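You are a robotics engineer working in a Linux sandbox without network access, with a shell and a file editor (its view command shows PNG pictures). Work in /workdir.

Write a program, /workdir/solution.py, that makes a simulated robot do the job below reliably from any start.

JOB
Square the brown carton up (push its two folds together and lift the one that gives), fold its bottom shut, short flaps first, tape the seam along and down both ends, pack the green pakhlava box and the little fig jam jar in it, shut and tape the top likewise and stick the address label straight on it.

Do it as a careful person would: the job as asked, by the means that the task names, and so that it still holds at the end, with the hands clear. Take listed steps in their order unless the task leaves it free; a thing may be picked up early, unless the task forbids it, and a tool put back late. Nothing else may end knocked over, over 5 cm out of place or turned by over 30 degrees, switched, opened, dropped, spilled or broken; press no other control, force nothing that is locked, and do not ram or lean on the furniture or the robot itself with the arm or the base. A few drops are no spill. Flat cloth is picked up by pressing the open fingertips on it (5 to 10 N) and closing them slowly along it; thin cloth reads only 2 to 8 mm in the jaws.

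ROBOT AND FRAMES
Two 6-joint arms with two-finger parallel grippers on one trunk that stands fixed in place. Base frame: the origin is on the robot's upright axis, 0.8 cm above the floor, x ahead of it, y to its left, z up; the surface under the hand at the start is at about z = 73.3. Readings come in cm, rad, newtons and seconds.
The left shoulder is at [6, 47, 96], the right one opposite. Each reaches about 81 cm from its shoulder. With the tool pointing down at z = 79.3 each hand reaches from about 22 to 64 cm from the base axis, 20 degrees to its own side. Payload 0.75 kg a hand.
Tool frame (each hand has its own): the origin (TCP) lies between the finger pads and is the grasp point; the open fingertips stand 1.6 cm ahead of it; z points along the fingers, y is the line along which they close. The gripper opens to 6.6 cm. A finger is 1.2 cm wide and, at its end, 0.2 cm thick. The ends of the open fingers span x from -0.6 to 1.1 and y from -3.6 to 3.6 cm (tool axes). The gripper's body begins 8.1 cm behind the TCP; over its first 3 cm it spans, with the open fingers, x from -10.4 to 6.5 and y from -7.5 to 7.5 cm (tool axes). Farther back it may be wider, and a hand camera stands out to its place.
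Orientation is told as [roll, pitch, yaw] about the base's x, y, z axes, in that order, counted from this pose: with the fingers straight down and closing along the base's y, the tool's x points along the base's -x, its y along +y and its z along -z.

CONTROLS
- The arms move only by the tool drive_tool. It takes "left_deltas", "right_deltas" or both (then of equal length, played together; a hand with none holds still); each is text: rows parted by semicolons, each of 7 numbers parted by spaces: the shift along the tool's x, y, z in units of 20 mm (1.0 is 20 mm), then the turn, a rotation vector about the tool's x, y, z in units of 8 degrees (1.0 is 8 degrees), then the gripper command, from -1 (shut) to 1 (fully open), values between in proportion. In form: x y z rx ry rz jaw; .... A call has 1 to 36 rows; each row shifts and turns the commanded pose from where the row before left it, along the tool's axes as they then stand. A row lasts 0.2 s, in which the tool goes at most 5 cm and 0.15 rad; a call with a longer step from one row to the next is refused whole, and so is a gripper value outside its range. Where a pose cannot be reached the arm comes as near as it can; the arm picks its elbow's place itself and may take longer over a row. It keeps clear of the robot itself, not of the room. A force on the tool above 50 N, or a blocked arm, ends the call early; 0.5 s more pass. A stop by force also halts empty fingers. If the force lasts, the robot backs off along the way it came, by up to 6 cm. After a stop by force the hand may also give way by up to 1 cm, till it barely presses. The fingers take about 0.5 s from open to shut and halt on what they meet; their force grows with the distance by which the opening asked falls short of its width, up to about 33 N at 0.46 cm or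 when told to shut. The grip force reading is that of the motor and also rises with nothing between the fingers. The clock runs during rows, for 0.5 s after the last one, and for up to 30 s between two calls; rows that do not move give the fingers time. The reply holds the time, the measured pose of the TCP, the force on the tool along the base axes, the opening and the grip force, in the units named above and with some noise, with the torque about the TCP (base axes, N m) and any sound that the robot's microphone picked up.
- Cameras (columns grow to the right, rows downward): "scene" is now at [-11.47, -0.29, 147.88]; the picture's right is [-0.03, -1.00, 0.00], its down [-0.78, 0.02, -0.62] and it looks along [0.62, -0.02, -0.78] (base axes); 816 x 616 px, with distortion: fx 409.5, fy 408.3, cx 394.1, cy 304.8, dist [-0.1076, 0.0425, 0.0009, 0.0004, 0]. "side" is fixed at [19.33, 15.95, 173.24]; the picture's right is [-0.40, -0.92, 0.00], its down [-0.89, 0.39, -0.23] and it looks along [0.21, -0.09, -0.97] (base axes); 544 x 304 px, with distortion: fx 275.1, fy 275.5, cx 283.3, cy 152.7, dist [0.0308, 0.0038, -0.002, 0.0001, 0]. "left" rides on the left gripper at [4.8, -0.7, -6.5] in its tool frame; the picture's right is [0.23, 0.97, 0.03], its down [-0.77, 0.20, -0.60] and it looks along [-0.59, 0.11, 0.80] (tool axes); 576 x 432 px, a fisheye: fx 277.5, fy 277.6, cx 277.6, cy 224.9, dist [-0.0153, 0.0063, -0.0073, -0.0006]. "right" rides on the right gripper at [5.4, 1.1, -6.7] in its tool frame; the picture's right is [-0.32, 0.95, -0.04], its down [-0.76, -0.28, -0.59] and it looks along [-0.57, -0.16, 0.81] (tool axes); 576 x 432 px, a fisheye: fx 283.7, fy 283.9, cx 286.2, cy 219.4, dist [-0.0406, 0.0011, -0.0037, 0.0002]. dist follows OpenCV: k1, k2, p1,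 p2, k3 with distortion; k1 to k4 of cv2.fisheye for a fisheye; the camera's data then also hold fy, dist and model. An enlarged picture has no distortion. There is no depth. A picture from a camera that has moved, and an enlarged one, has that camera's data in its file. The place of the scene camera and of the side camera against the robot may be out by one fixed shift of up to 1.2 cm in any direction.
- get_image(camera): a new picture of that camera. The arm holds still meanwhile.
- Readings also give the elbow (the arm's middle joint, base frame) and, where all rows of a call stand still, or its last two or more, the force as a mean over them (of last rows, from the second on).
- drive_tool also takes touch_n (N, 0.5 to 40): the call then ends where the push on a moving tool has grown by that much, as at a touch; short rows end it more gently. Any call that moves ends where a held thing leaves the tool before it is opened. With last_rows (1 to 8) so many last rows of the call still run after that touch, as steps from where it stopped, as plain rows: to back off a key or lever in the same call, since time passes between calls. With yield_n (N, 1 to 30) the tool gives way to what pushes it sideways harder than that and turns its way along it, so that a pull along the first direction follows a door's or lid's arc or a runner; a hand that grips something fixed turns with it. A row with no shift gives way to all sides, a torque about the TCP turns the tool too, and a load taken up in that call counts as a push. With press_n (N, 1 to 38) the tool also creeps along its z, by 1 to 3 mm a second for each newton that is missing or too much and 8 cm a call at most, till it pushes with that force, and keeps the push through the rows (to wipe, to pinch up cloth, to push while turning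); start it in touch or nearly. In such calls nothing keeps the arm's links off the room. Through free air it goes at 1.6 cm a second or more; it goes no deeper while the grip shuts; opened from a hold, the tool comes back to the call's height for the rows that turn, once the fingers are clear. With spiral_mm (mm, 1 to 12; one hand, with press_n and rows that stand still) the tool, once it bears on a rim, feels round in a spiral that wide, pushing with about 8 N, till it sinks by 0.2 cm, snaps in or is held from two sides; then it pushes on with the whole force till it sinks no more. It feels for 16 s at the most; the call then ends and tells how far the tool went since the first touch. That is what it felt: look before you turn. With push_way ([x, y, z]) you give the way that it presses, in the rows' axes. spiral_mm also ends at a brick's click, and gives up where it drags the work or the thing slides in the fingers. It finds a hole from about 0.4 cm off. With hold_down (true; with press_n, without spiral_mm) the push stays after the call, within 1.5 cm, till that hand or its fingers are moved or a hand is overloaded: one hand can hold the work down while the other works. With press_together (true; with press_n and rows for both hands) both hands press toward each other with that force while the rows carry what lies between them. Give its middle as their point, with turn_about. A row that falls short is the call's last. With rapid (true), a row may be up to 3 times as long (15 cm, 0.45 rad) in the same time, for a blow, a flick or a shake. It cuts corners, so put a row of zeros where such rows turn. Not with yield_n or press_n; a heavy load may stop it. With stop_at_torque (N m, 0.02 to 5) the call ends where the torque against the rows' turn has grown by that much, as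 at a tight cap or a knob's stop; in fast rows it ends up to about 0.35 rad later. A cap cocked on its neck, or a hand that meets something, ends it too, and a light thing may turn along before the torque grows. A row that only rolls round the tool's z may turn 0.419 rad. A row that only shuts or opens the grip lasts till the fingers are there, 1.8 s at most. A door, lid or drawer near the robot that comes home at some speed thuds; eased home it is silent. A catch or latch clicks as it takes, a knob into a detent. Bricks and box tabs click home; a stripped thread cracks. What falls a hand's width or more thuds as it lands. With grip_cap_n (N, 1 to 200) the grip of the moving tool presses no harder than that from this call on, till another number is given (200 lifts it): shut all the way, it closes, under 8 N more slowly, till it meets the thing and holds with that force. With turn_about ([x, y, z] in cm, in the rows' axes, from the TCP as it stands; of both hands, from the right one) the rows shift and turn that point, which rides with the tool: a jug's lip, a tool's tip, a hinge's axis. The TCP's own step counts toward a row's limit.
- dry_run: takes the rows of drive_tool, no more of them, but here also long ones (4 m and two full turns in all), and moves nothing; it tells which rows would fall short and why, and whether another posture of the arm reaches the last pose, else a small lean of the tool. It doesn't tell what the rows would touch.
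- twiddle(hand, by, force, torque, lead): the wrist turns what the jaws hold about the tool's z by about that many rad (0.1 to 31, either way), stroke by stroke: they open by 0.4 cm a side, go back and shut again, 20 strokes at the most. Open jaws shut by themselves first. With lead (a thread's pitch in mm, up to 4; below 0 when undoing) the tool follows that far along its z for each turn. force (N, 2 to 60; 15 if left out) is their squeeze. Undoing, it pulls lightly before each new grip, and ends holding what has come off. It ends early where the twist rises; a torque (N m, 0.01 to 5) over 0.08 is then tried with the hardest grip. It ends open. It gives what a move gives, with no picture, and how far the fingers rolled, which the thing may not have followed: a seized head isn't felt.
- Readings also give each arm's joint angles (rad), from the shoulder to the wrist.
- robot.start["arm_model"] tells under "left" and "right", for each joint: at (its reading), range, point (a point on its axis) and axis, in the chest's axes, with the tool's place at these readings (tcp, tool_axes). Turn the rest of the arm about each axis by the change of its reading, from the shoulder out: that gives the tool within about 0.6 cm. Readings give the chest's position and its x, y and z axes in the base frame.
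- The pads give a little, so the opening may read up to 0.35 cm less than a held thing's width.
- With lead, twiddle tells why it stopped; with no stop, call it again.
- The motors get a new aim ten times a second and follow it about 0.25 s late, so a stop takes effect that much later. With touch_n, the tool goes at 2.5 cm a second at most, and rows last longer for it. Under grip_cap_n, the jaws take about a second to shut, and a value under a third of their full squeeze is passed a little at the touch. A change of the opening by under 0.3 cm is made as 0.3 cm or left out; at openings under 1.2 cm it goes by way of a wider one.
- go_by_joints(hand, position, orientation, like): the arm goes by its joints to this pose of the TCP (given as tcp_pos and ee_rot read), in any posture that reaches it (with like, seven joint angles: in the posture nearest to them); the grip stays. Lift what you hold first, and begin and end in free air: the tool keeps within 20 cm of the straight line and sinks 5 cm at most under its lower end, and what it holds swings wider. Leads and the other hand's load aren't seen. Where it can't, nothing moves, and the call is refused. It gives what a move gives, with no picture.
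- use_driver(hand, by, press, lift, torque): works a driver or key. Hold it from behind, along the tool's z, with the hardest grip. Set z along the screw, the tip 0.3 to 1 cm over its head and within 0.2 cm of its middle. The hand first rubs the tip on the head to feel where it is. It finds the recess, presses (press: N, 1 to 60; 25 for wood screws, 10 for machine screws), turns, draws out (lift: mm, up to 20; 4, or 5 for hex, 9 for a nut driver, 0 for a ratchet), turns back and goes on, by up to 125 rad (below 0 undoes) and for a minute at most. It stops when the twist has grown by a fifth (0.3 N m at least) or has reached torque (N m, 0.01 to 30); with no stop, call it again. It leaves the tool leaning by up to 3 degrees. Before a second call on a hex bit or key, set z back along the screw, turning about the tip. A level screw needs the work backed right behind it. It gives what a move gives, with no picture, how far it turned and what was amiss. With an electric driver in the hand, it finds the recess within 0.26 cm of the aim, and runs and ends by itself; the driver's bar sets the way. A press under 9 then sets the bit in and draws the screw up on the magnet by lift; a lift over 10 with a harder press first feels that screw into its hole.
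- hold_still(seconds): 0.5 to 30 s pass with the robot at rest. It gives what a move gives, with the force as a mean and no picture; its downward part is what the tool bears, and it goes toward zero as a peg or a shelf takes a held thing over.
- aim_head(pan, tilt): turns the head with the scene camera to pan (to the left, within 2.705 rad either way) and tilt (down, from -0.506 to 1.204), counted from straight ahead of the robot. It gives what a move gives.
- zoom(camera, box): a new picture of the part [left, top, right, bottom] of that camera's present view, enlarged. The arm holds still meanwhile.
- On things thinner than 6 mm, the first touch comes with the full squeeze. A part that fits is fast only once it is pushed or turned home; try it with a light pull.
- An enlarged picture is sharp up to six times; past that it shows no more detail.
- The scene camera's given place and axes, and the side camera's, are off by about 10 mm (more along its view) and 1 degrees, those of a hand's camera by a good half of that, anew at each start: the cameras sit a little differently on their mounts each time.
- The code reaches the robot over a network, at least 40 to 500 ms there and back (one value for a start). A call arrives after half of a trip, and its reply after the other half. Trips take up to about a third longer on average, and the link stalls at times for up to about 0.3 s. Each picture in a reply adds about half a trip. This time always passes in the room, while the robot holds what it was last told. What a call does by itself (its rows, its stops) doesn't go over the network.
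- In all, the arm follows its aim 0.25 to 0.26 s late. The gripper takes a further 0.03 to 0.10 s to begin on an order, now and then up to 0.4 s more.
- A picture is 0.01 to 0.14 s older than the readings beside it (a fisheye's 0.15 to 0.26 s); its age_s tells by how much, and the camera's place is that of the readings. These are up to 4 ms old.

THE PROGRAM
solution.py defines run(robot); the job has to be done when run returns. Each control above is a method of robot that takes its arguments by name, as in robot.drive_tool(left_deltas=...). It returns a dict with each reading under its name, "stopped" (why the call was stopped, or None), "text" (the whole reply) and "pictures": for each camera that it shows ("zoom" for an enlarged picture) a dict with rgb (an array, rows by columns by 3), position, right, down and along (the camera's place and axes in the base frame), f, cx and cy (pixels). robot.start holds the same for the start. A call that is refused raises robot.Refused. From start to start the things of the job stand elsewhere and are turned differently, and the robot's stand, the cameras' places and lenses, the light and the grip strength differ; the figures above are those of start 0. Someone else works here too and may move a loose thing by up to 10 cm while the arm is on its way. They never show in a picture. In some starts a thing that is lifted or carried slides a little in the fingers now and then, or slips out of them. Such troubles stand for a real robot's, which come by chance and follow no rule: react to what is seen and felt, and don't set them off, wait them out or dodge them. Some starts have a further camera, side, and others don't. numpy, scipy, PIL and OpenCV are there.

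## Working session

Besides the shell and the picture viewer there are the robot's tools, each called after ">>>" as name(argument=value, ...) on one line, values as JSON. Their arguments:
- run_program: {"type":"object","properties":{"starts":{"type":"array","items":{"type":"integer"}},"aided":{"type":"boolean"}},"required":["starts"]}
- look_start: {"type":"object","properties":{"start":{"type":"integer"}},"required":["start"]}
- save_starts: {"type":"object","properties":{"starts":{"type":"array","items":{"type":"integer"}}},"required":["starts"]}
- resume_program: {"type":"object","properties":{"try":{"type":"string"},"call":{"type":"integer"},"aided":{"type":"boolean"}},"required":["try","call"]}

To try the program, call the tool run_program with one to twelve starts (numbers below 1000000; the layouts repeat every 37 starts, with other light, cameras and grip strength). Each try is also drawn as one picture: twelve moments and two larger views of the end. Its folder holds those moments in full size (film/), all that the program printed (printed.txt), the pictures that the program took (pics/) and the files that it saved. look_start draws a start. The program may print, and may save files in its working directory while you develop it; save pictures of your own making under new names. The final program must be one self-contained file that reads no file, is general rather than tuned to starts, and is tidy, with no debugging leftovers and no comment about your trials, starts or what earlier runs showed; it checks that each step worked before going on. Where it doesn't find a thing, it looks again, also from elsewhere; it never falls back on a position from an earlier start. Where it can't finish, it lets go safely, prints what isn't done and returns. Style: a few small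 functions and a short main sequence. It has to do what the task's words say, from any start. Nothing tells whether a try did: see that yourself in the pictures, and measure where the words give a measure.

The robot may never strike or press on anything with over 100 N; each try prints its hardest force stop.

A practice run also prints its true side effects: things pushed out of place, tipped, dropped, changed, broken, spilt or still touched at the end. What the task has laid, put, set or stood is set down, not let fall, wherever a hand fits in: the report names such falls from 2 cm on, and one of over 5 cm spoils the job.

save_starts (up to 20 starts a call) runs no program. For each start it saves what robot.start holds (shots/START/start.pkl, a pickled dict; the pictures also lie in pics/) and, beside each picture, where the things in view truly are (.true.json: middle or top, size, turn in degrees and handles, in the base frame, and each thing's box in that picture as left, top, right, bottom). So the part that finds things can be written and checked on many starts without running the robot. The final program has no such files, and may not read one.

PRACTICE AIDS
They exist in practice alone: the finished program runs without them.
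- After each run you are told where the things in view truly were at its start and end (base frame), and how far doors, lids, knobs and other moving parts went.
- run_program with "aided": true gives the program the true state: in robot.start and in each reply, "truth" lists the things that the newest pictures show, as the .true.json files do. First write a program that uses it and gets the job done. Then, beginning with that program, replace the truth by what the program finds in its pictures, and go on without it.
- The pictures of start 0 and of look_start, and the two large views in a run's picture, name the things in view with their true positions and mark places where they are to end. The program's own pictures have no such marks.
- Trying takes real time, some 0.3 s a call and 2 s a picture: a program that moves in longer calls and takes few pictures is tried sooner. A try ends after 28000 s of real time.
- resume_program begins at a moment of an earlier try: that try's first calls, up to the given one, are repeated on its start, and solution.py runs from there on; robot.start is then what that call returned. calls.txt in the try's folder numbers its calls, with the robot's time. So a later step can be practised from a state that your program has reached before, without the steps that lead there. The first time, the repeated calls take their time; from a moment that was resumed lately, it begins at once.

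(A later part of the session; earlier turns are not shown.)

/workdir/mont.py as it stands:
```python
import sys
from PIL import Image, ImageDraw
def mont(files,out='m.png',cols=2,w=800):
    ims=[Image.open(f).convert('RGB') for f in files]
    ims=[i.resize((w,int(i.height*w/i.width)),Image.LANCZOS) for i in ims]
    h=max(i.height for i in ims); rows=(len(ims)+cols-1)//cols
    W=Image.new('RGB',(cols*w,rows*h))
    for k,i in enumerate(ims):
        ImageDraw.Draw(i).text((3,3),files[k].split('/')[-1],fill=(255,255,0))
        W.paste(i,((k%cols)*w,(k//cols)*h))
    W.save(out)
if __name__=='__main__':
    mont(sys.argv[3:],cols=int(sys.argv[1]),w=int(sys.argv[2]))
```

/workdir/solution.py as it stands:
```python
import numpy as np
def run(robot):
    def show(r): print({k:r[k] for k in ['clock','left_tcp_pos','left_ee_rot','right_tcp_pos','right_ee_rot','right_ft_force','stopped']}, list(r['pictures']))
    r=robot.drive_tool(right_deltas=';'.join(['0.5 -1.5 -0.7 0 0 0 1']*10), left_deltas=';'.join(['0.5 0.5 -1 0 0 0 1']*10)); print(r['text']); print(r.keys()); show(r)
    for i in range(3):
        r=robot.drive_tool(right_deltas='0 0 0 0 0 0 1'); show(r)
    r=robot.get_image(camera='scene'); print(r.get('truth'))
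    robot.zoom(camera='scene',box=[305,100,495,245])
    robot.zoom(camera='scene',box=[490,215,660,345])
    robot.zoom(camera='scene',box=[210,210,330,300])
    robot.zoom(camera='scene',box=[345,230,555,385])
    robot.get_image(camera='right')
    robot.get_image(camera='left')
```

View /workdir/m.png

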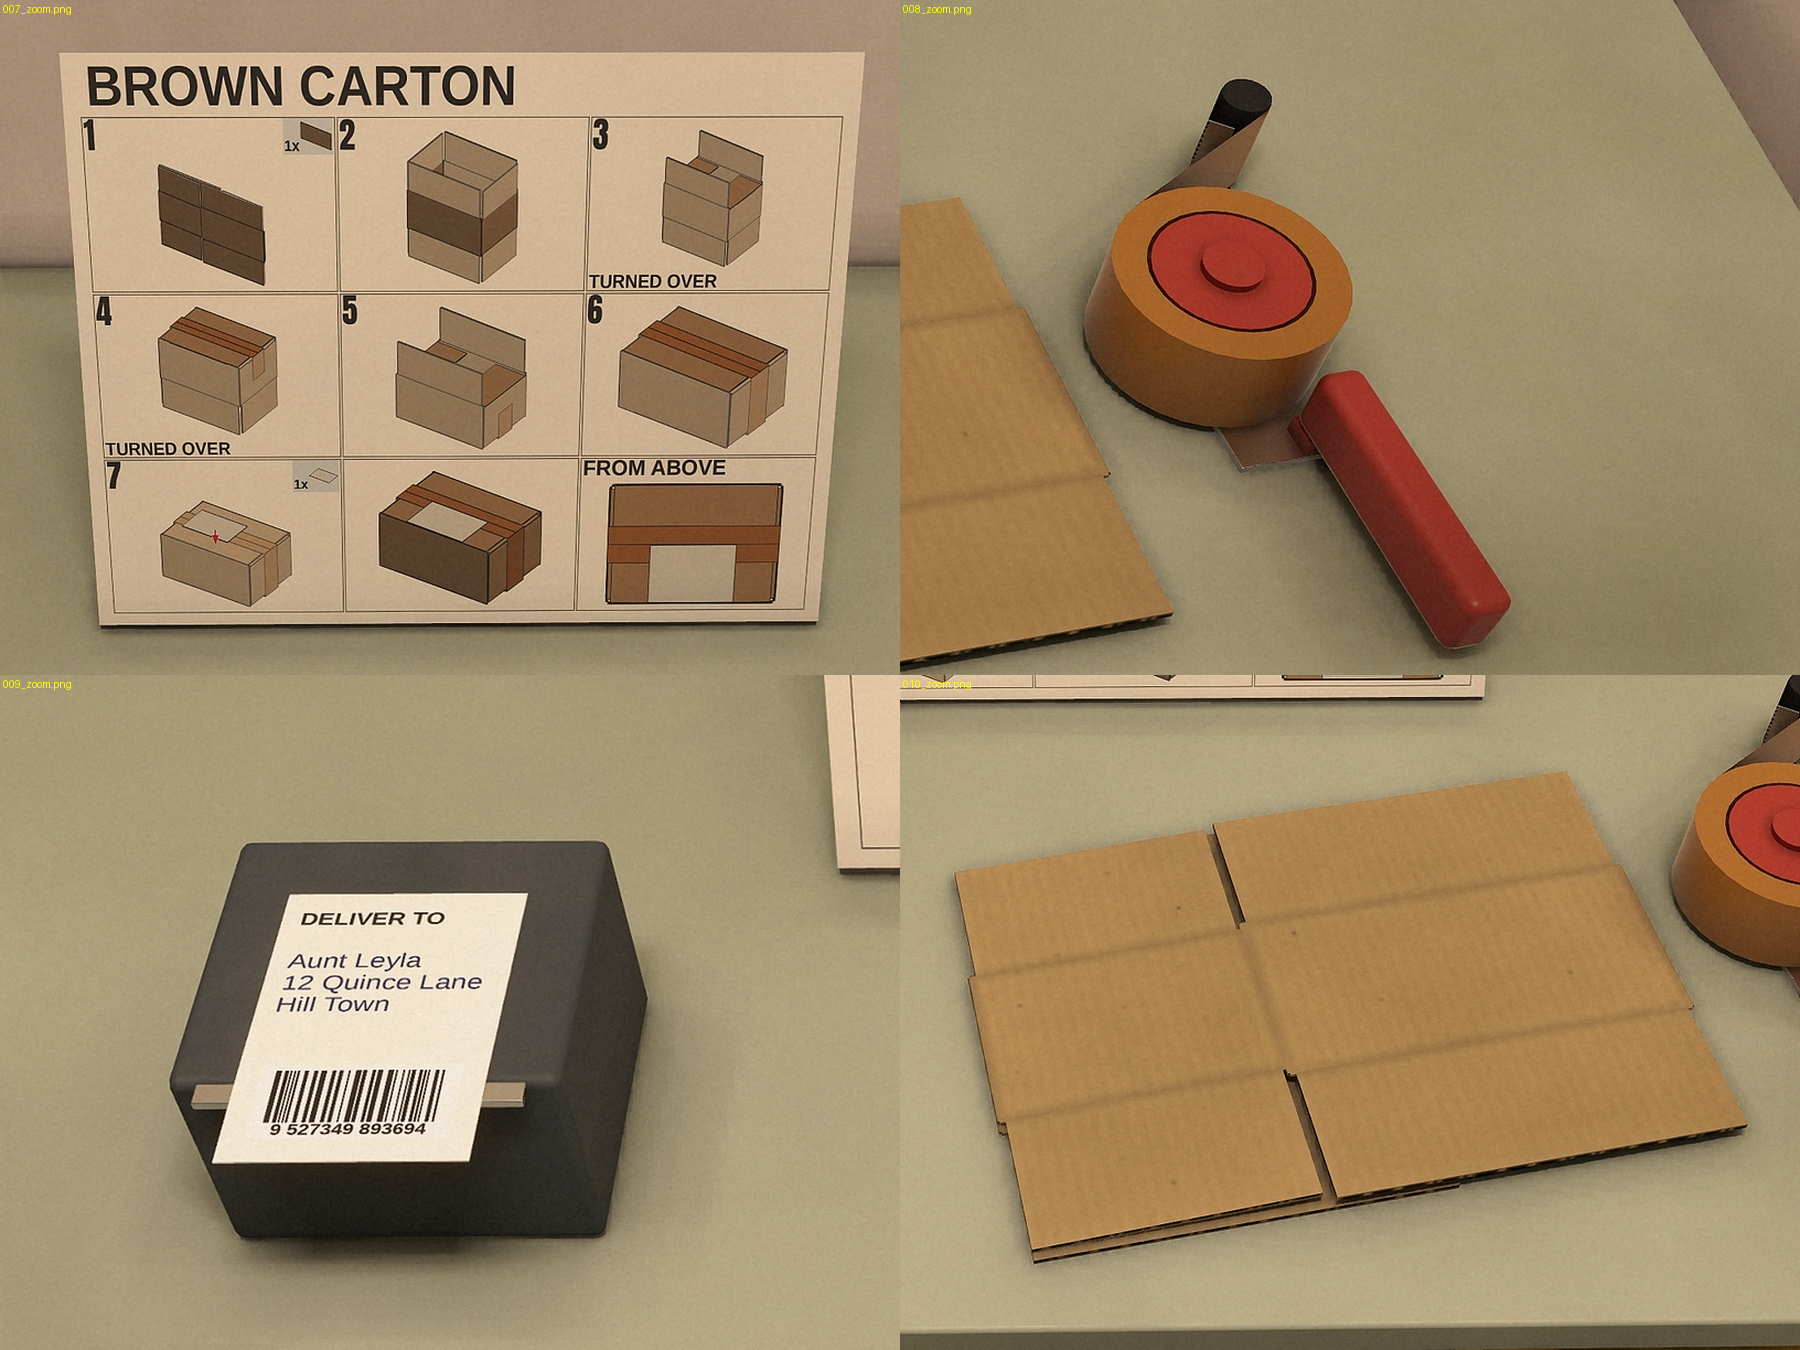

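```bash
cd /workdir; mkdir -p dev; for s in 0 1 2 15 16; do for c in scene right left side; do [ -f shots/$s/pics/000_$c.true.json ] && python3 -c "
import json;print($s,'$c',len(json.load(open('shots/$s/pics/000_$c.true.json'))['things']),end='; ')"; done; done
cat > dev/lib0.py <<'EOF'
import numpy as np, cv2, pickle
from scipy.spatial.transform import Rotation as Rot
DOWN=np.diag([-1.,1.,-1.])
LOG=open('log.txt','w')
np.set_printoptions(precision=2,suppress=True,linewidth=200)
def log(*a): print(*a,file=LOG,flush=True)
def V(*a): return np.array(a,float)
def unit(v): v=np.asarray(v,float); return v/np.linalg.norm(v)
def rot(axis,deg): return Rot.from_rotvec(unit(axis)*np.radians(deg)).as_matrix()
X,Y,Z=np.eye(3)
def frame(z,y):
    z=unit(z); y=unit(np.asarray(y,float)-np.dot(y,z)*z); return np.column_stack([np.cross(y,z),y,z])
class Bot:
    def __init__(s,robot):
        s.r=robot; s.last=robot.start; s.cmd={}; s.jaw={}; s.n=0
        for h in('left','right'):
            s.cmd[h]=s.pose(h); s.jaw[h]=s.last[h+'_gripper_width'] if s.last[h+'_grasp_force']<3 else 0
    def pose(s,h): return V(*s.last[h+'_tcp_pos']),Rot.from_euler('xyz',s.last[h+'_ee_rot']).as_matrix()@DOWN
    def call(s,name,**k):
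        s.last=getattr(s.r,name)(**k); s.n+=1; return s.last
    def st(s,tag='',hands=('left','right')):
        for h in hands:
            p,R=s.pose(h)
            log(s.n,tag,h[0],'t',s.last['clock'],'p',p,'err',p-s.cmd[h][0],np.degrees(Rot.from_matrix(R@s.cmd[h][1].T).as_rotvec()).round(1),'F',s.last[h+'_ft_force'],'T',s.last[h+'_wrist_torque'],'w',s.last[h+'_gripper_width'],s.last[h+'_grasp_force'],s.last['stopped'] or '')
    def move(s,left=None,right=None,v=15,w=35,rest=0,tag='',**kw):
        """left/right: list of (p,R,width) waypoints"""
        paths={h:([q] if isinstance(q,tuple) else q) for h,q in(('left',left),('right',right)) if q is not None}
        n=max(len(q) for q in paths.values()); seq={h:[] for h in paths}
        cur={h:(*s.cmd[h],s.jaw[h]) for h in paths}
        for i in range(n):
            goal={}; k=1
            for h,q in paths.items():
                g=(tuple(q[min(i,len(q)-1)])+(None,None))[:3]
                goal[h]=tuple(c if a is None else a for a,c in zip(g,cur[h]))
                k=max(k,np.linalg.norm(goal[h][0]-cur[h][0])/(v*.2),np.degrees(Rot.from_matrix(cur[h][1].T@goal[h][1]).magnitude())/(w*.2))
            k=int(np.ceil(k-1e-6))
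            for h in paths:
                rv=Rot.from_matrix(cur[h][1].T@goal[h][1]).as_rotvec()
                for j in range(1,k+1):
                    seq[h].append((cur[h][0]+(goal[h][0]-cur[h][0])*j/k,cur[h][1]@Rot.from_rotvec(rv*j/k).as_matrix(),cur[h][2]+(goal[h][2]-cur[h][2])*j/k))
            cur=goal
        for h in seq: seq[h]+=[seq[h][-1]]*rest
        N=len(next(iter(seq.values())))
        for a in range(0,N,36):
            args={}
            for h in seq:
                p,R=s.cmd[h]; rows=[]
                for q,Q,j in seq[h][a:a+36]:
                    rows.append(' '.join('%.4f'%x for x in[*(R.T@(q-p)/2),*np.degrees(Rot.from_matrix(R.T@Q).as_rotvec())/8,np.clip(j/3.3-1,-1,1)])); p,R=q,Q
                args[h+'_deltas']=';'.join(rows); s.cmd[h]=(p,R); s.jaw[h]=j
            s.call('drive_tool',**args,**kw)
            s.st(tag,seq)
            extra=[l for l in s.last['text'].split('\n') if not l.startswith(('clock','left_','right_','left joints','right joints','chest','head'))]
            if extra: log('   TEXT',extra)
            if s.last['stopped']:
                for h in seq: s.cmd[h]=s.pose(h)
                return False
        return True
    def pic(s,cam='scene',box=None):
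        r=s.call('get_image',camera=cam) if box is None else s.call('zoom',camera=cam,box=[int(x) for x in box])
        s.truth={t['name']:t for t in r.get('truth',[])}
        return r['pictures']['zoom' if box is not None else cam]
    def tr(s,*keys):
        for n,t in s.truth.items():
            if any(k in n for k in keys): log('   ',n,{k:v for k,v in t.items() if k in('centre','top','yaw','tilt','now')})
EOF
cat > dev/e1.py <<'EOF'
def run(robot):
    b=Bot(robot)
    r=robot.dry_run(right_deltas='0 0 0 0 0 0 1'); log(r['text'],r.keys())
    r=robot.dry_run(right_deltas='-30 0 0 0 0 0 1'); log(r['text'])
    b.move(left=(V(35,12,95),DOWN,0),right=(V(30,-35,105),DOWN))
    for i in range(3):
        b.move(left=(V(35,12,85),)); b.move(left=(V(35,12,95),))
    b.move(left=(V(35,12,78),))
    for z in (76,75.5,75,74.5,74,73.5,73): b.move(left=(V(35,12,z),),rest=2)
    for i in range(3): b.move(left=(None,),rest=2,tag='still')
    b.move(right=(V(30,-35,104),)); b.st('other')
    b.pic('scene',[270,260,400,390]); b.pic('left')
    b.move(left=(V(35,12,80),))
    b.move(left=(V(35,12,72),),touch_n=3,v=2.5,tag='touch')
    b.move(left=(None,),rest=2,tag='still')
    b.move(left=(V(35,12,80),))
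    b.move(left=(V(35,30,100),DOWN,6.6))
    b.move(right=(V(30,-5,100),frame(Y,-X),6.6)); b.pic('scene',[330,150,630,375])
    log(b.last['right_joint angles'])
    b.move(right=(V(30,-5,100),rot(Y,-40)@frame(Y,-X),6.6)); b.pic('scene',[380,190,580,340])
    b.move(right=(V(30,-5,100),rot(Y,-40)@frame(Y,-X),0),rest=4); b.pic('scene',[380,190,580,340]);b.pic('right')
    b.move(right=(V(30,-5,100),rot(Y,50)@frame(Y,-X),0)); b.pic('scene',[380,190,580,340])
    b.call('aim_head',pan=0,tilt=1.2); b.pic(); b.pic('side')
EOF
cat dev/lib0.py dev/e1.py > solution.py
```

```text
0 scene 15; 0 right 15; 0 left 15; 0 side 15; 1 scene 14; 1 right 14; 1 left 14; 1 side 14; 2 scene 14; 2 right 14; 2 left 14; 2 side 14; 15 scene 15; 15 right 15; 15 left 15; 15 side 15; 16 scene 16; 16 right 16; 16 left 16; 16 side 16; 
```

>>> run_program(starts=[0], aided=true)

```text
start 0: the program crashed; ended at 47 s after 30 calls; force stops 0; side effects: none; picture: runs/003_start0/film.png
truly, at the start (base frame, cm): brown carton middle [44.0, -7.0, 73.4], turned -80.0 degrees; green pakhlava box middle [37.1, 32.1, 75.0], turned 0.0 degrees; brown carton inside top [39.6, -7.8, 81.1], turned -80.0 degrees; little fig jam jar middle [39.6, 20.7, 75.6], turned -108.0 degrees; address label middle [54.5, 27.6, 80.8], turned -91.0 degrees; label feeder middle [57.1, 27.6, 77.0], turned -91.0 degrees; brown carton left bottom flap middle [35.0, -5.0, 74.1], turned to 0.0 degrees (shut 90.0, open 0.0); brown carton front bottom flap middle [35.2, -8.6, 73.4], turned to 0.0 degrees (shut 90.0, open 0.0); brown carton left wall middle [43.4, -3.6, 74.1], turned to 2.0 degrees (shut 90.0, open 0.0); brown carton back bottom flap middle [37.8, -23.3, 74.3], turned to 0.0 degrees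 (shut 90.0, open 0.0); brown carton back wall middle [46.6, -21.8, 74.3], turned to 178.0 degrees (shut 90.0, open 0.0); brown carton left top flap middle [51.8, -2.1, 74.1], turned to 0.0 degrees (shut 90.0, open 0.0); brown carton front top flap middle [52.7, -5.5, 73.4], turned to 0.0 degrees (shut 90.0, open 0.0); brown carton back top flap middle [55.3, -20.3, 74.3], turned to 0.0 degrees (shut 90.0, open 0.0); red tape gun middle [48.4, -41.6, 76.1], turned 11.0 degrees
truly, at the end (base frame, cm): brown carton middle [44.0, -7.0, 73.4], turned -80.0 degrees; green pakhlava box middle [37.1, 32.1, 75.0], turned 0.0 degrees; brown carton inside top [39.6, -7.8, 81.1], turned -80.0 degrees; little fig jam jar middle [39.6, 20.7, 75.6], turned -108.0 degrees; address label middle [54.5, 27.6, 80.8], turned -91.0 degrees; brown carton left bottom flap middle [35.0, -5.0, 74.1], turned to 0.0 degrees (shut 90.0, open 0.0); brown carton front bottom flap middle [35.2, -8.6, 73.4], turned to 0.0 degrees (shut 90.0, open 0.0); brown carton left wall middle [43.4, -3.6, 74.1], turned to 2.0 degrees (shut 90.0, open 0.0); label feeder middle [57.1, 27.6, 77.0], turned -91.0 degrees; brown carton back bottom flap middle [37.8, -23.3, 74.3], turned to 0.0 degrees (shut 90.0, open 0.0); brown carton left top flap middle [51.8, -2.1, 74.1], turned to 0.0 degrees (shut 90.0, open 0.0); brown carton back wall middle [46.6, -21.8, 74.3], turned to 178.0 degrees (shut 90.0, open 0.0); brown carton right bottom flap middle [38.8, -26.7, 73.7], turned to -0.0 degrees (shut 90.0, open 0.0); brown carton front top flap middle [52.7, -5.5, 73.4], turned to 0.0 degrees (shut 90.0, open 0.0); brown carton back top flap middle [55.3, -20.3, 74.3], turned to 0.0 degrees (shut 90.0, open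 0.0)
truly, parts that move: brown carton left bottom flap turns from 90 (shut) to 0 (open) degrees: 0 at the start, 0 to 0 on the way, 0 at the end; brown carton front bottom flap turns from 90 (shut) to 0 (open) degrees: 0 at the start, 0 to 0 on the way, 0 at the end; brown carton left wall turns from 90 (shut) to 0 (open) degrees: 2 at the start, 2 to 2 on the way, 2 at the end; brown carton back bottom flap turns from 90 (shut) to 0 (open) degrees: 0 at the start, 0 to 0 on the way, 0 at the end; brown carton back wall turns from 90 (shut) to 0 (open) degrees: 178 at the start, 178 to 178 on the way, 178 at the end; brown carton left top flap turns from 90 (shut) to 0 (open) degrees: 0 at the start, 0 to 0 on the way, 0 at the end; brown carton front top flap turns from 90 (shut) to 0 (open) degrees: 0 at the start, 0 to 0 on the way, 0 at the end; brown carton back top flap turns from 90 (shut) to 0 (open) degrees: 0 at the start, 0 to 0 on the way, 0 at the end
Traceback (most recent call last):
  File "solution.py", line 84, in run
    log(b.last['right_joint angles'])
        ~~~~~~^^^^^^^^^^^^^^^^^^^^^^
KeyError: 'right_joint angles'
```

```bash
cd /workdir; ls runs runs/003_start0; cat runs/003_start0/log.txt | cut -c1-420
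```

```text
runs:
002_start0
003_start0

runs/003_start0:
calls.txt
film
film.png
log.txt
pics
printed.txt
solution.py
every row is in reach dict_keys(['stopped', 'text', 'every row is in reach', 'truth', 'pictures'])
right hand would fall short: row 1 (row 1: the arm is stretched; short by 48.6 cm and 0.0 rad; no clear posture reaches the last pose from here)
1  l t 3.3 p [34.89 12.26 94.95] err [-0.11  0.26 -0.05] [ 0.1 -0.3 -0.1] F [-6.5, 7.7, -1.5] T [-0.17, -0.16, -0.04] w 0.0 25.7 
1  r t 3.3 p [ 30.2  -35.   104.83] err [ 0.2   0.   -0.17] [ 0.3 -0.1 -0.1] F [6.1, 2.1, 2.2] T [0.03, -0.24, 0.0] w 6.6 0.1 
2  l t 5.1 p [35.29 11.95 85.43] err [ 0.29 -0.05  0.43] [-0.2 -0.6  0.1] F [1.8, -2.0, 2.8] T [0.18, 0.12, 0.02] w 0.0 25.6 
3  l t 6.8 p [35.   12.19 93.66] err [ 0.    0.19 -1.34] [ 1.4  0.7 -0. ] F [0.8, -1.4, -5.3] T [-0.22, -0.13, -0.02] w 0.0 25.8 
4  l t 8.4 p [35.32 11.87 85.7 ] err [ 0.32 -0.13  0.7 ] [ 0.  -0.4  0.1] F [1.2, -0.7, 2.7] T [0.14, 0.21, -0.01] w 0.0 25.8 
5  l t 10.1 p [34.81 12.25 93.78] err [-0.19  0.25 -1.22] [ 1.4  0.7 -0. ] F [0.8, -0.1, -5.9] T [-0.21, -0.07, 0.0] w 0.0 25.5 
6  l t 11.8 p [35.28 11.97 85.5 ] err [ 0.28 -0.03  0.5 ] [ 0.  -0.4  0.2] F [0.7, -1.3, 2.5] T [0.13, 0.17, 0.01] w 0.0 26.0 
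7  l t 13.6 p [34.9  12.28 93.64] err [-0.1   0.28 -1.36] [1.4 0.7 0.1] F [0.2, -0.3, -4.8] T [-0.2, -0.09, 0.02] w 0.0 25.5 
8  l t 15.7 p [35.29 12.09 78.56] err [0.29 0.09 0.56] [ 0.  -0.4  0.2] F [0.9, -1.9, 2.7] T [0.19, 0.17, 0.02] w 0.0 25.6 
9  l t 17.1 p [35.31 12.09 76.48] err [0.31 0.09 0.48] [ 0.1 -0.4  0.2] F [1.1, -2.1, 3.6] T [0.16, 0.18, 0.05] w 0.0 25.8 
10  l t 18.6 p [35.26 12.17 75.67] err [0.26 0.17 0.17] [ 0.3 -0.3  0.2] F [-1.6, 1.9, 2.7] T [0.17, 0.22, 0.06] w 0.0 26.1 
11  l t 20.1 p [35.18 12.23 75.2 ] err [0.18 0.23 0.2 ] [ 0.4 -0.1  0.2] F [-3.1, 3.8, 3.2] T [0.18, 0.18, 0.05] w 0.0 26.2 
12  l t 21.6 p [35.21 12.23 74.77] err [0.21 0.23 0.27] [ 0.4 -0.2  0.2] F [-1.8, 2.9, 3.3] T [0.22, 0.26, 0.04] w 0.0 25.7 
13  l t 23.1 p [35.22 12.23 74.72] err [0.22 0.23 0.72] [ 0.4 -0.2  0.2] F [-5.1, 7.3, 12.2] T [0.19, 0.33, 0.06] w 0.0 25.7 
14  l t 24.6 p [35.24 12.23 74.72] err [0.24 0.23 1.22] [ 0.4 -0.2  0.2] F [-8.3, 9.8, 25.7] T [0.22, 0.44, 0.02] w 0.0 25.8 
15  l t 26.1 p [35.25 12.23 74.72] err [0.25 0.23 1.72] [ 0.3 -0.2  0.2] F [-13.0, 16.7, 32.1] T [0.33, 0.57, 0.02] w 0.0 25.4 
16 still l t 27.7 p [35.25 12.23 74.72] err [0.25 0.23 1.72] [ 0.3 -0.2  0.2] F [-13.0, 16.4, 31.7] T [0.35, 0.57, -0.03] w 0.0 25.7 
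17 still l t 29.1 p [35.25 12.23 74.72] err [0.25 0.23 1.72] [ 0.3 -0.2  0.2] F [-12.2, 15.9, 32.9] T [0.34, 0.55, -0.03] w 0.0 25.4 
18 still l t 30.6 p [35.25 12.22 74.72] err [0.25 0.22 1.72] [ 0.3 -0.2  0.2] F [-12.7, 16.0, 32.8] T [0.3, 0.58, -0.02] w 0.0 26.1 
19  r t 31.7 p [ 30.02 -35.08 103.96] err [ 0.02 -0.08 -0.04] [ 0.2  0.2 -0.1] F [4.9, 3.0, 3.3] T [-0.17, 0.15, 0.02] w 6.6 0.0 
19 other l t 31.7 p [35.25 12.22 74.72] err [0.25 0.22 1.72] [ 0.3 -0.2  0.1] F [-13.2, 17.0, 33.2] T [0.31, 0.57, -0.01] w 0.0 25.7 
19 other r t 31.7 p [ 30.02 -35.08 103.96] err [ 0.02 -0.08 -0.04] [ 0.2  0.2 -0.1] F [4.9, 3.0, 3.3] T [-0.17, 0.15, 0.02] w 6.6 0.0 
22  l t 34.3 p [34.85 12.56 78.9 ] err [-0.15  0.56 -1.1 ] [1.3 0.6 0.1] F [0.5, -0.4, -4.6] T [-0.17, -0.14, 0.01] w 0.0 25.7 
23 touch l t 36.1 p [35.02 12.26 78.71] err [0.02 0.26 6.71] [0.6 0.  0.1] F [0.7, 0.8, -2.0] T [-0.23, -0.13, 0.0] w 0.0 26.0 stopped in row 5 (left hand): the force on the tool changed by as much as was asked; the commanded pose now lies on the row's line, as far along as the tool got
   TEXT ["stopped in row 5 (left hand): the force on the tool changed by as much as was asked; the commanded pose now lies on the row's line, as far along as the tool got"]
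24 still l t 37.6 p [35.02 12.26 78.71] err [0. 0. 0.] [0. 0. 0.] F [0.1, 0.0, -1.0] T [-0.22, -0.12, 0.03] w 0.0 25.6 
25  l t 38.7 p [34.82 12.5  79.06] err [-0.18  0.5  -0.94] [ 0.9  0.8 -0. ] F [-0.4, -0.2, -6.4] T [-0.23, -0.15, 0.03] w 0.0 25.9 
26  l t 41.5 p [34.57 30.05 99.44] err [-0.43  0.05 -0.56] [ 0.   0.6 -0.1] F [-0.3, 0.0, -5.1] T [-0.08, -0.21, -0.03] w 6.57 0.0 
27  r t 46.0 p [30.1  -5.43 99.74] err [ 0.1  -0.43 -0.26] [-0.6  0.3 -0.4] F [-4.5, -3.9, 1.7] T [-0.21, -0.03, -0.01] w 6.6 0.1 
```

```bash
cd /workdir; python3 - <<'EOF'
s=open('dev/lib0.py').read()
s=s.replace("s.last=getattr(s.r,name)(**k); s.n+=1; return s.last","r=getattr(s.r,name)(**k); s.n+=1\n        if 'clock' in r and 'left_tcp_pos' in r: s.last=r\n        return r")
open('dev/lib0.py','w').write(s)
EOF
cat > dev/e1.py <<'EOF'
def run(robot):
    b=Bot(robot)
    b.move(left=(V(25,40,110),DOWN,0))
    b.move(right=(V(30,-5,100),frame(Y,-X),6.6));log(b.last['right_joint angles'])
    bx=[380,170,620,350]
    b.move(right=(V(30,-5,100),rot(Y,-40)@frame(Y,-X),6.6)); b.pic('scene',bx)
    b.move(right=(V(30,-5,100),rot(Y,-40)@frame(Y,-X),0),rest=4); b.pic('scene',bx);b.pic('right')
    b.move(right=(V(30,-5,100),rot(Y,50)@frame(Y,-X),0)); b.pic('scene',bx)
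    b.move(right=(V(44,-42,100),DOWN,6.6)); b.pic('right'); b.pic('right',[150,0,450,225])
    b.call('aim_head',pan=0,tilt=1.2); b.pic(); b.pic('side')
EOF
cat dev/lib0.py dev/e1.py > solution.py
```

```text
(no output)
```

>>> run_program(starts=[0])

```text
start 0: the program ran to its end; ended at 25 s after 15 calls; force stops 0; side effects: none; picture: runs/004_start0/film.png
truly, at the start (base frame, cm): brown carton middle [44.0, -7.0, 73.4], turned -80.0 degrees; green pakhlava box middle [37.1, 32.1, 75.0], turned 0.0 degrees; brown carton inside top [39.6, -7.8, 81.1], turned -80.0 degrees; little fig jam jar middle [39.6, 20.7, 75.6], turned -108.0 degrees; address label middle [54.5, 27.6, 80.8], turned -91.0 degrees; label feeder middle [57.1, 27.6, 77.0], turned -91.0 degrees; brown carton left bottom flap middle [35.0, -5.0, 74.1], turned to 0.0 degrees (shut 90.0, open 0.0); brown carton front bottom flap middle [35.2, -8.6, 73.4], turned to 0.0 degrees (shut 90.0, open 0.0); brown carton left wall middle [43.4, -3.6, 74.1], turned to 2.0 degrees (shut 90.0, open 0.0); brown carton back bottom flap middle [37.8, -23.3, 74.3], turned to 0.0 degrees (shut 90.0, open 0.0); brown carton back wall middle [46.6, -21.8, 74.3], turned to 178.0 degrees (shut 90.0, open 0.0); brown carton left top flap middle [51.8, -2.1, 74.1], turned to 0.0 degrees (shut 90.0, open 0.0); brown carton front top flap middle [52.7, -5.5, 73.4], turned to 0.0 degrees (shut 90.0, open 0.0); brown carton back top flap middle [55.3, -20.3, 74.3], turned to 0.0 degrees (shut 90.0, open 0.0); red tape gun middle [48.4, -41.6, 76.1], turned 11.0 degrees
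truly, at the end (base frame, cm): brown carton middle [44.0, -7.0, 73.4], turned -80.0 degrees; green pakhlava box middle [37.1, 32.1, 75.0], turned 0.0 degrees; brown carton inside top [39.6, -7.8, 81.1], turned -80.0 degrees; little fig jam jar middle [39.6, 20.7, 75.6], turned -108.0 degrees; address label middle [54.5, 27.6, 80.8], turned -91.0 degrees; red tape gun middle [48.4, -41.6, 76.1], turned 11.0 degrees; brown carton right bottom flap middle [38.8, -26.7, 73.7], turned to -0.0 degrees (shut 90.0, open 0.0); brown carton right wall middle [47.2, -25.3, 73.7], turned to 2.0 degrees (shut 90.0, open 0.0); brown carton back bottom flap middle [37.8, -23.3, 74.3], turned to 0.0 degrees (shut 90.0, open 0.0); brown carton back wall middle [46.6, -21.8, 74.3], turned to 178.0 degrees (shut 90.0, open 0.0); brown carton back top flap middle [55.3, -20.3, 74.3], turned to 0.0 degrees (shut 90.0, open 0.0); brown carton front bottom flap middle [35.2, -8.6, 73.4], turned to 0.0 degrees (shut 90.0, open 0.0); brown carton front top flap middle [52.7, -5.5, 73.4], turned to 0.0 degrees (shut 90.0, open 0.0); brown carton left bottom flap middle [35.0, -5.0, 74.1], turned to 0.0 degrees (shut 90.0, open 0.0); brown carton left wall middle [43.4, -3.6, 74.1], turned to 2.0 degrees (shut 90.0, open 0.0)
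truly, parts that move: brown carton left bottom flap turns from 90 (shut) to 0 (open) degrees: 0 at the start, 0 to 0 on the way, 0 at the end; brown carton front bottom flap turns from 90 (shut) to 0 (open) degrees: 0 at the start, 0 to 0 on the way, 0 at the end; brown carton left wall turns from 90 (shut) to 0 (open) degrees: 2 at the start, 2 to 2 on the way, 2 at the end; brown carton back bottom flap turns from 90 (shut) to 0 (open) degrees: 0 at the start, 0 to 0 on the way, 0 at the end; brown carton back wall turns from 90 (shut) to 0 (open) degrees: 178 at the start, 178 to 178 on the way, 178 at the end; brown carton left top flap turns from 90 (shut) to 0 (open) degrees: 0 at the start, 0 to 0 on the way, 0 at the end; brown carton front top flap turns from 90 (shut) to 0 (open) degrees: 0 at the start, 0 to 0 on the way, 0 at the end; brown carton back top flap turns from 90 (shut) to 0 (open) degrees: 0 at the start, 0 to 0 on the way, 0 at the end
```

```bash
cd /workdir; d=$(ls -d runs/* | tail -1); cat $d/log.txt | cut -c1-200; python3 mont.py 3 640 $(ls $d/pics/*.png | grep -v 000_)
```

```text
1  l t 2.3 p [ 24.96  39.85 109.78] err [-0.04 -0.15 -0.22] [-0.1 -0.1  0.2] F [0.8, -0.5, -1.6] T [-0.02, -0.25, 0.01] w 0.0 23.8 
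2  r t 6.8 p [ 29.81  -5.17 100.05] err [-0.19 -0.17  0.05] [-0.   0.1 -0.2] F [-5.4, -3.9, 2.4] T [-0.16, 0.06, -0.15] w 6.6 0.1 
[0.745, 0.26, 0.0, 2.204, 2.196, 1.129, -2.608]
3  r t 8.7 p [ 29.8   -5.02 100.01] err [-0.2  -0.02  0.01] [-0.3 13.9  0.3] F [-4.8, -3.5, -0.3] T [0.22, 0.03, 0.05] w 6.6 0.1 
   TEXT ['right hand out of reach, approached as far as the arm can: row 5 (row 5: joint 6 at its end (1 is at the shoulder); short by 0.1 cm and 0.122 rad)']
5  r t 11.6 p [ 29.94  -4.98 100.07] err [-0.06  0.02  0.07] [-0.3 13.3  0.3] F [-0.2, -2.2, -0.6] T [0.17, -0.02, 0.15] w 0.0 25.5 
8  r t 16.2 p [ 29.92  -4.96 100.19] err [-0.08  0.04  0.19] [-0.1 13.5  0.5] F [-2.6, -1.2, 0.2] T [0.19, 0.05, 0.01] w 0.0 25.0 
10  r t 20.5 p [ 43.82 -41.6   96.83] err [-0.18  0.4  -3.17] [ 1.3 13.4  0.5] F [-8.7, -1.4, -1.7] T [0.08, -0.23, 0.04] w 6.6 0.1 
```

View /workdir/m.png

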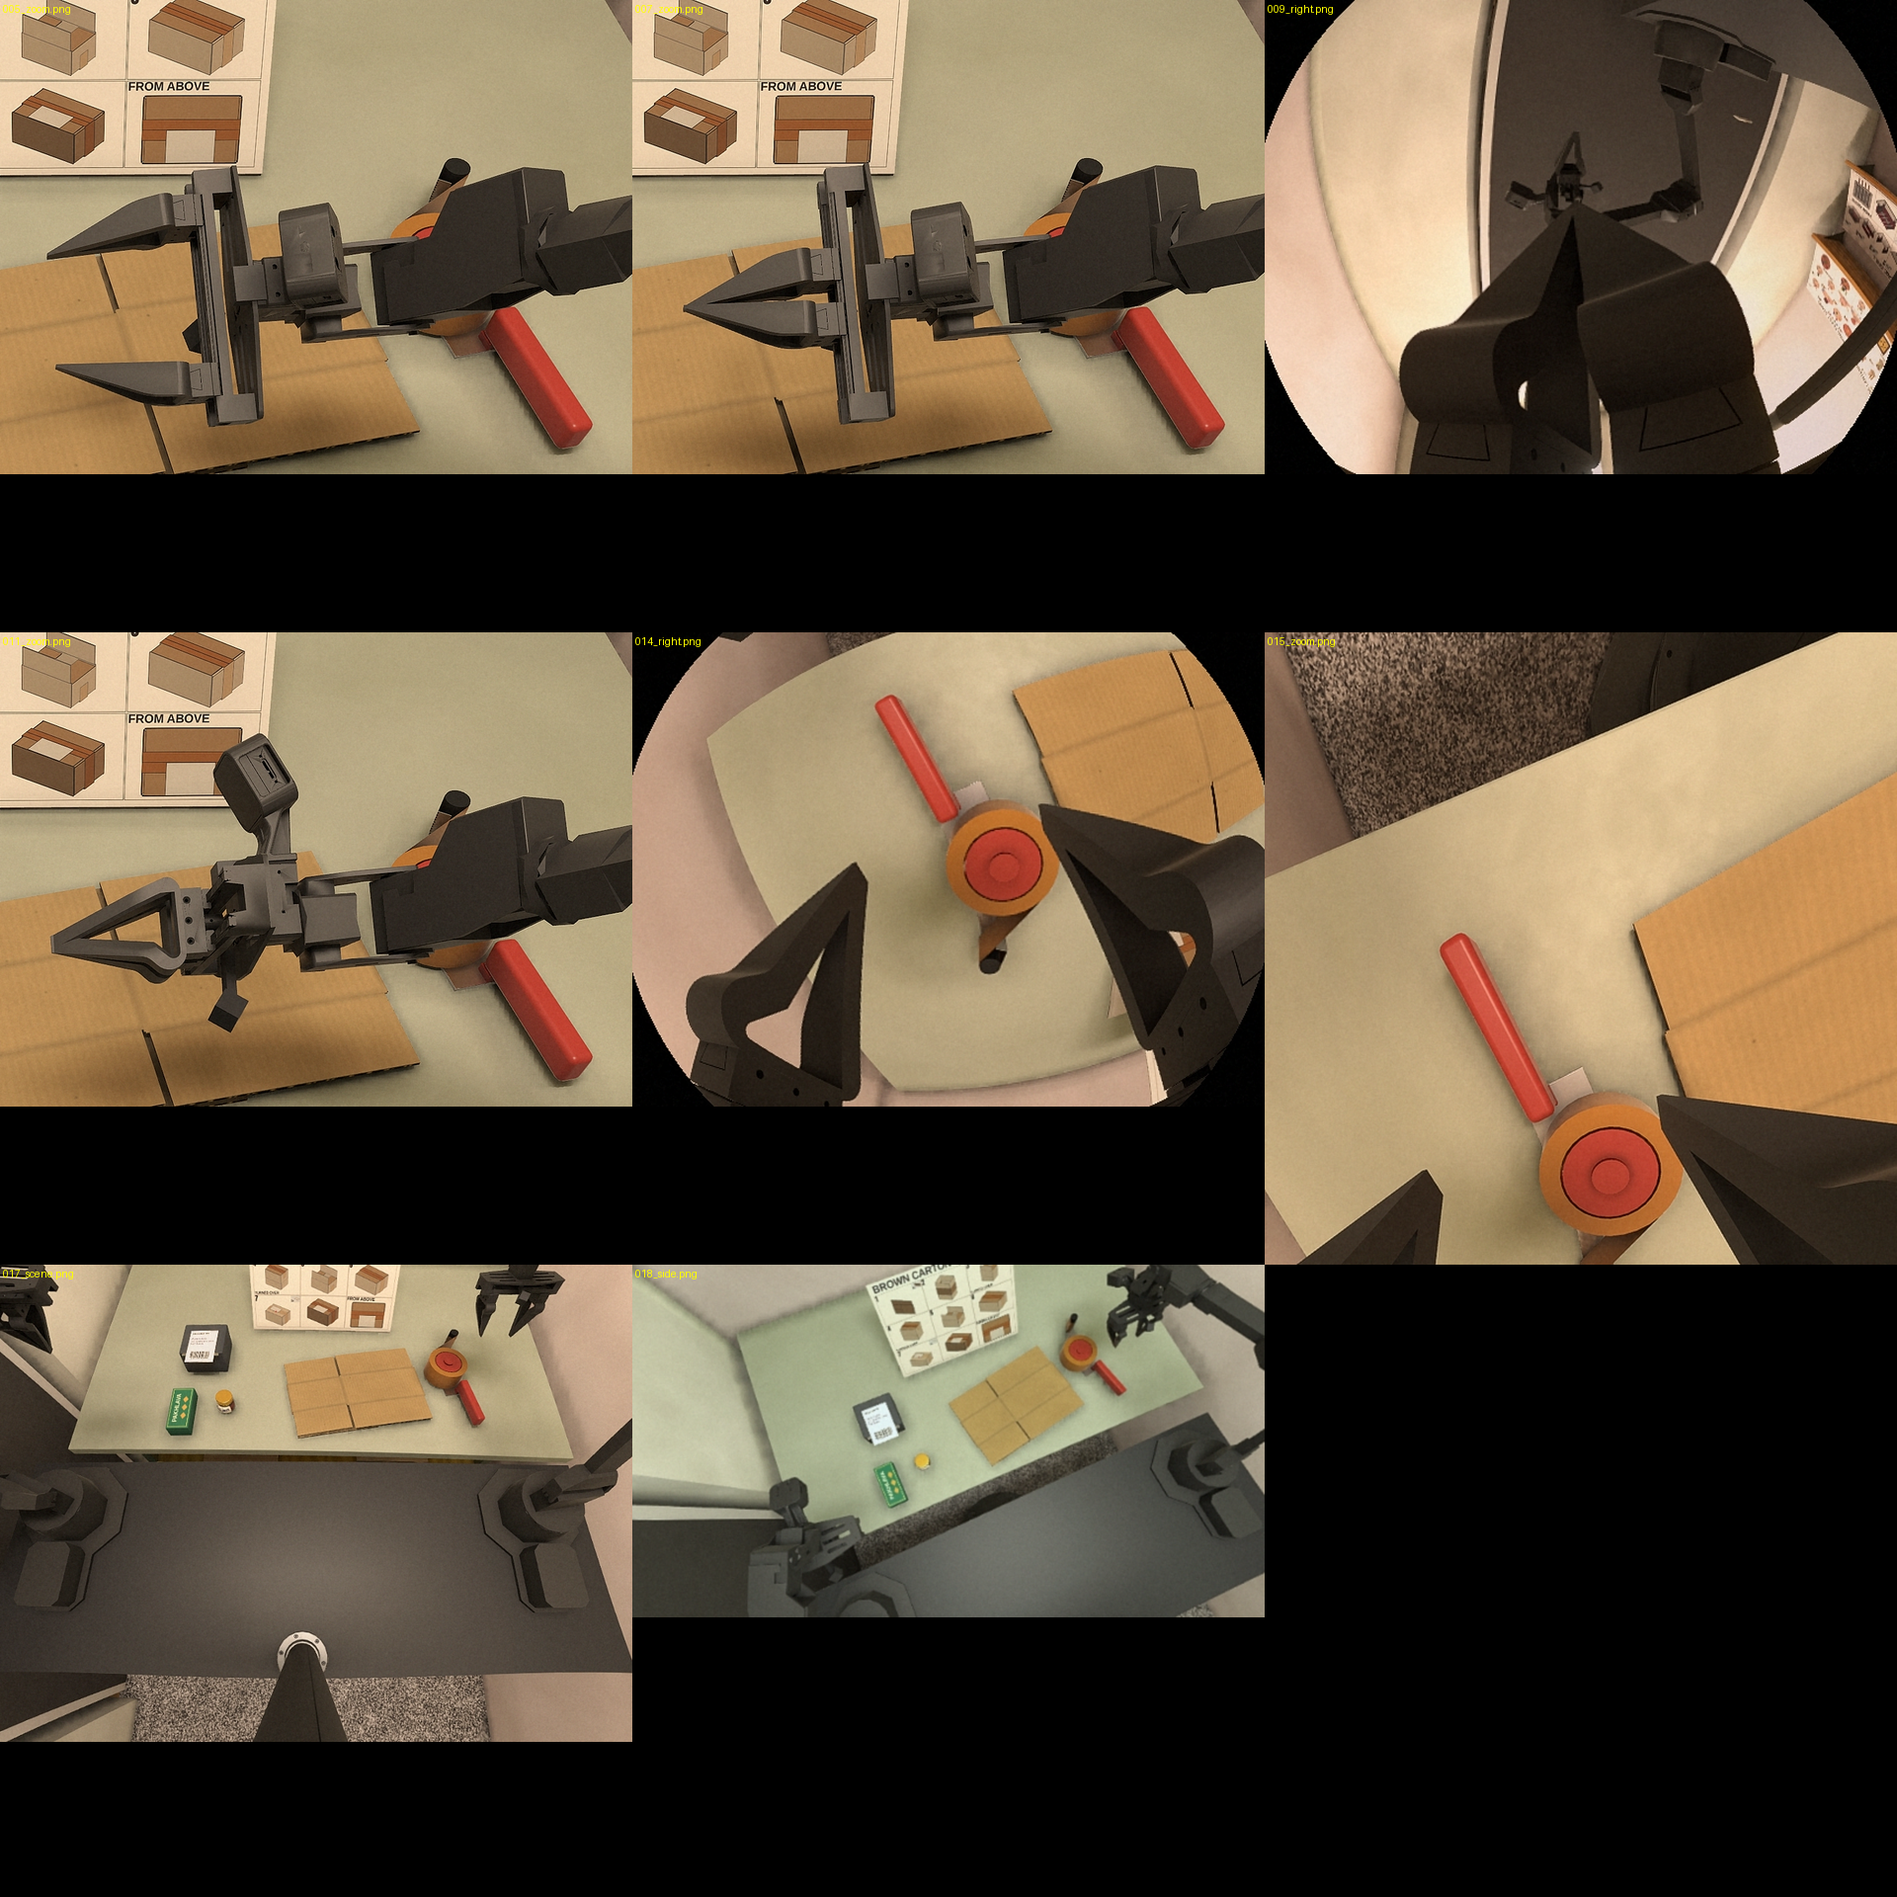

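```bash
cd /workdir
cat > dev/kin.py <<'EOF'
SHOULDER={'left':V(6,47,96),'right':V(6,-47,96)}
QLO=V(-2.96,-1.72,0.125,-2.96,-1.74,-2.96); QHI=V(2.96,1.13,3.01,2.96,2.11,2.96)
UP_LEN,UP_ANG,FORE,HAND=np.hypot(5.955,30),np.arctan2(5.955,30),30.,19.97
def _r(ax,a): return Rot.from_rotvec(ax*a).as_matrix()
TOOL0=np.column_stack([-Z,Y,X])
def sgn(h): return V(-1,1,1,-1,1,-1) if h=='left' else np.ones(6)
def fk(h,q):
    q=np.asarray(q)*sgn(h); A=_r(Z,q[0]); e=SHOULDER[h]+A@_r(Y,q[1]+UP_ANG)@Z*UP_LEN
    B=A@_r(Y,q[1]+q[2]-np.pi/2); w=e+B@X*FORE
    C=B@_r(X,q[3])@_r(Y,q[4])@_r(X,q[5]); return w+C@X*HAND,C@TOOL0,e,w
def ik(h,p,R,near=None,flip=None):
    """returns q, margin (rad; <0 unreachable)"""
    w=p-R[:,2]*HAND-SHOULDER[h]; a=np.arctan2(w[1],w[0]); r=np.hypot(w[0],w[1]); d=np.linalg.norm(w)
    c=(d*d-UP_LEN**2-FORE**2)/(2*UP_LEN*FORE); bend=np.arccos(np.clip(c,-1,1))
    up=np.arctan2(r,w[2])-np.arctan2(FORE*np.sin(bend),UP_LEN+FORE*np.cos(bend))
    C=(_r(Z,a)@_r(Y,up+bend-np.pi/2)).T@R@TOOL0.T
    q5=np.arccos(np.clip(C[0,0],-1,1)); q4=np.arctan2(C[1,0],-C[2,0]); q6=np.arctan2(C[0,1],C[0,2])
    wrap=lambda x:(x+np.pi)%(2*np.pi)-np.pi
    S=[V(a,up-UP_ANG,bend+UP_ANG,wrap(q4+k*np.pi),q5*(1-2*k),wrap(q6+k*np.pi))*sgn(h) for k in(0,1)]
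    if near is not None:
        S=[near+wrap(s-near) for s in S]; q=min(S,key=lambda s:np.abs(s-near).sum())
    else: q=S[flip or 0]
    return q,min((q-QLO).min(),(QHI-q).min(),(59.5-d)/10)
EOF
python3 - <<'EOF'
s=open('/workdir/dev/lib0.py').read()
s=s.replace("class Bot:",open('/workdir/dev/kin.py').read()+"class Bot:")
s=s.replace("    def call(s","    def q(s,h): return np.delete(V(*s.last[h+'_joint angles']),2)\n    def call(s")
s=s.replace("        for h in seq: seq[h]+=","""        for h in seq:
            q=s.q(h)
            for i,(p,R,_) in enumerate(seq[h]):
                q2,m=ik(h,p,R,q)
                if m<0: log('UNREACHABLE',tag,h,i,p,q2,m); raise SystemError('reach')
                if np.abs(q2-q).max()>.6: log('fast joint',tag,h,i,q,q2)
                q=q2
        for h in seq: seq[h]+=""")
s=s.replace("    def pic(s","""    def jump(s,h,p,R,flip=0):
        q,m=ik(h,p,R,flip=flip)
        s.call('go_by_joints',hand=h,position=[float(x) for x in p],orientation=[float(x) for x in Rot.from_matrix(R@DOWN.T).as_euler('xyz')],like=[float(x) for x in np.insert(q,2,0)])
        s.cmd[h]=(p,R); s.st('jump',[h]); log('   q',q,s.q(h))
    def pic(s""")
open('/workdir/dev/lib0.py','w').write(s)
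EOF
cat > dev/e2.py <<'EOF'
def tip(R,p,y=0,x=0,z=1.6): return p-R@V(x,y,z)
def run(robot):
    b=Bot(robot); T={t['name']:t for t in robot.start['truth']}
    c=T['brown carton']; a=np.radians(c['yaw']); u=V(np.cos(a),np.sin(a),0); f=np.cross(Z,u); zt=c['foot_top_z'][0]
    o=V(*c['centre'][:2],zt)-11*u
    P=lambda s,t,z:o+s*u+t*f+z*Z
    RL=frame(u*np.cos(np.radians(45))-Z*np.sin(np.radians(45)),f)
    zr=-u*np.cos(np.radians(40))-Z*np.sin(np.radians(40))
    RR=frame(zr,Z)
    log(ik('left',P(-3,0,5),RL),ik('right',P(40,0,5),RR),ik('right',P(40,0,5),frame(zr,-Z)))
    b.move(left=(tip(RL,P(-3,0,12)),RL,5),right=(tip(RR,P(39,0,20),-3.3),RR,6.6))
    b.pic('scene',[440,180,700,375])
    b.move(left=(tip(RL,P(-2,0,0.2),x=.6),),right=(tip(RR,P(38.5,0,8),-3.3),))
    b.pic('scene',[440,180,700,375]); b.pic('right'); b.pic('left'); b.pic('scene',[280,240,440,360])
EOF
cat dev/lib0.py dev/e2.py > solution.py; cd /tmp; python3 -c "
import sys;sys.path.insert(0,'/workdir/dev')
from lib0 import *
for h,q in(('left',[0.475, 0.086, 1.756, 0.0, 1.316, 0.471]),('right',[0.745, 0.26, 2.204, 2.196, 1.129, -2.608])):
    p,R,e,w=fk(h,q);print(p,R.ravel(),e,ik(h,p,R))
"
```

```text
[38.98 30.04 97.37] [-1.    0.   -0.01  0.    1.    0.01  0.01  0.01 -1.  ] [ 13.57  43.11 125.38] (array([ 0.47,  0.09,  1.76, -0.  ,  1.32,  0.47]), np.float64(0.794))
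[ 29.79  -5.15 100.06] [-0. -1.  0. -0.  0.  1. -1.  0. -0.] [ 15.9  -37.87 123.46] (array([ 0.75,  0.26,  2.2 ,  2.2 ,  1.13, -2.61]), np.float64(0.3519999999999994))
```

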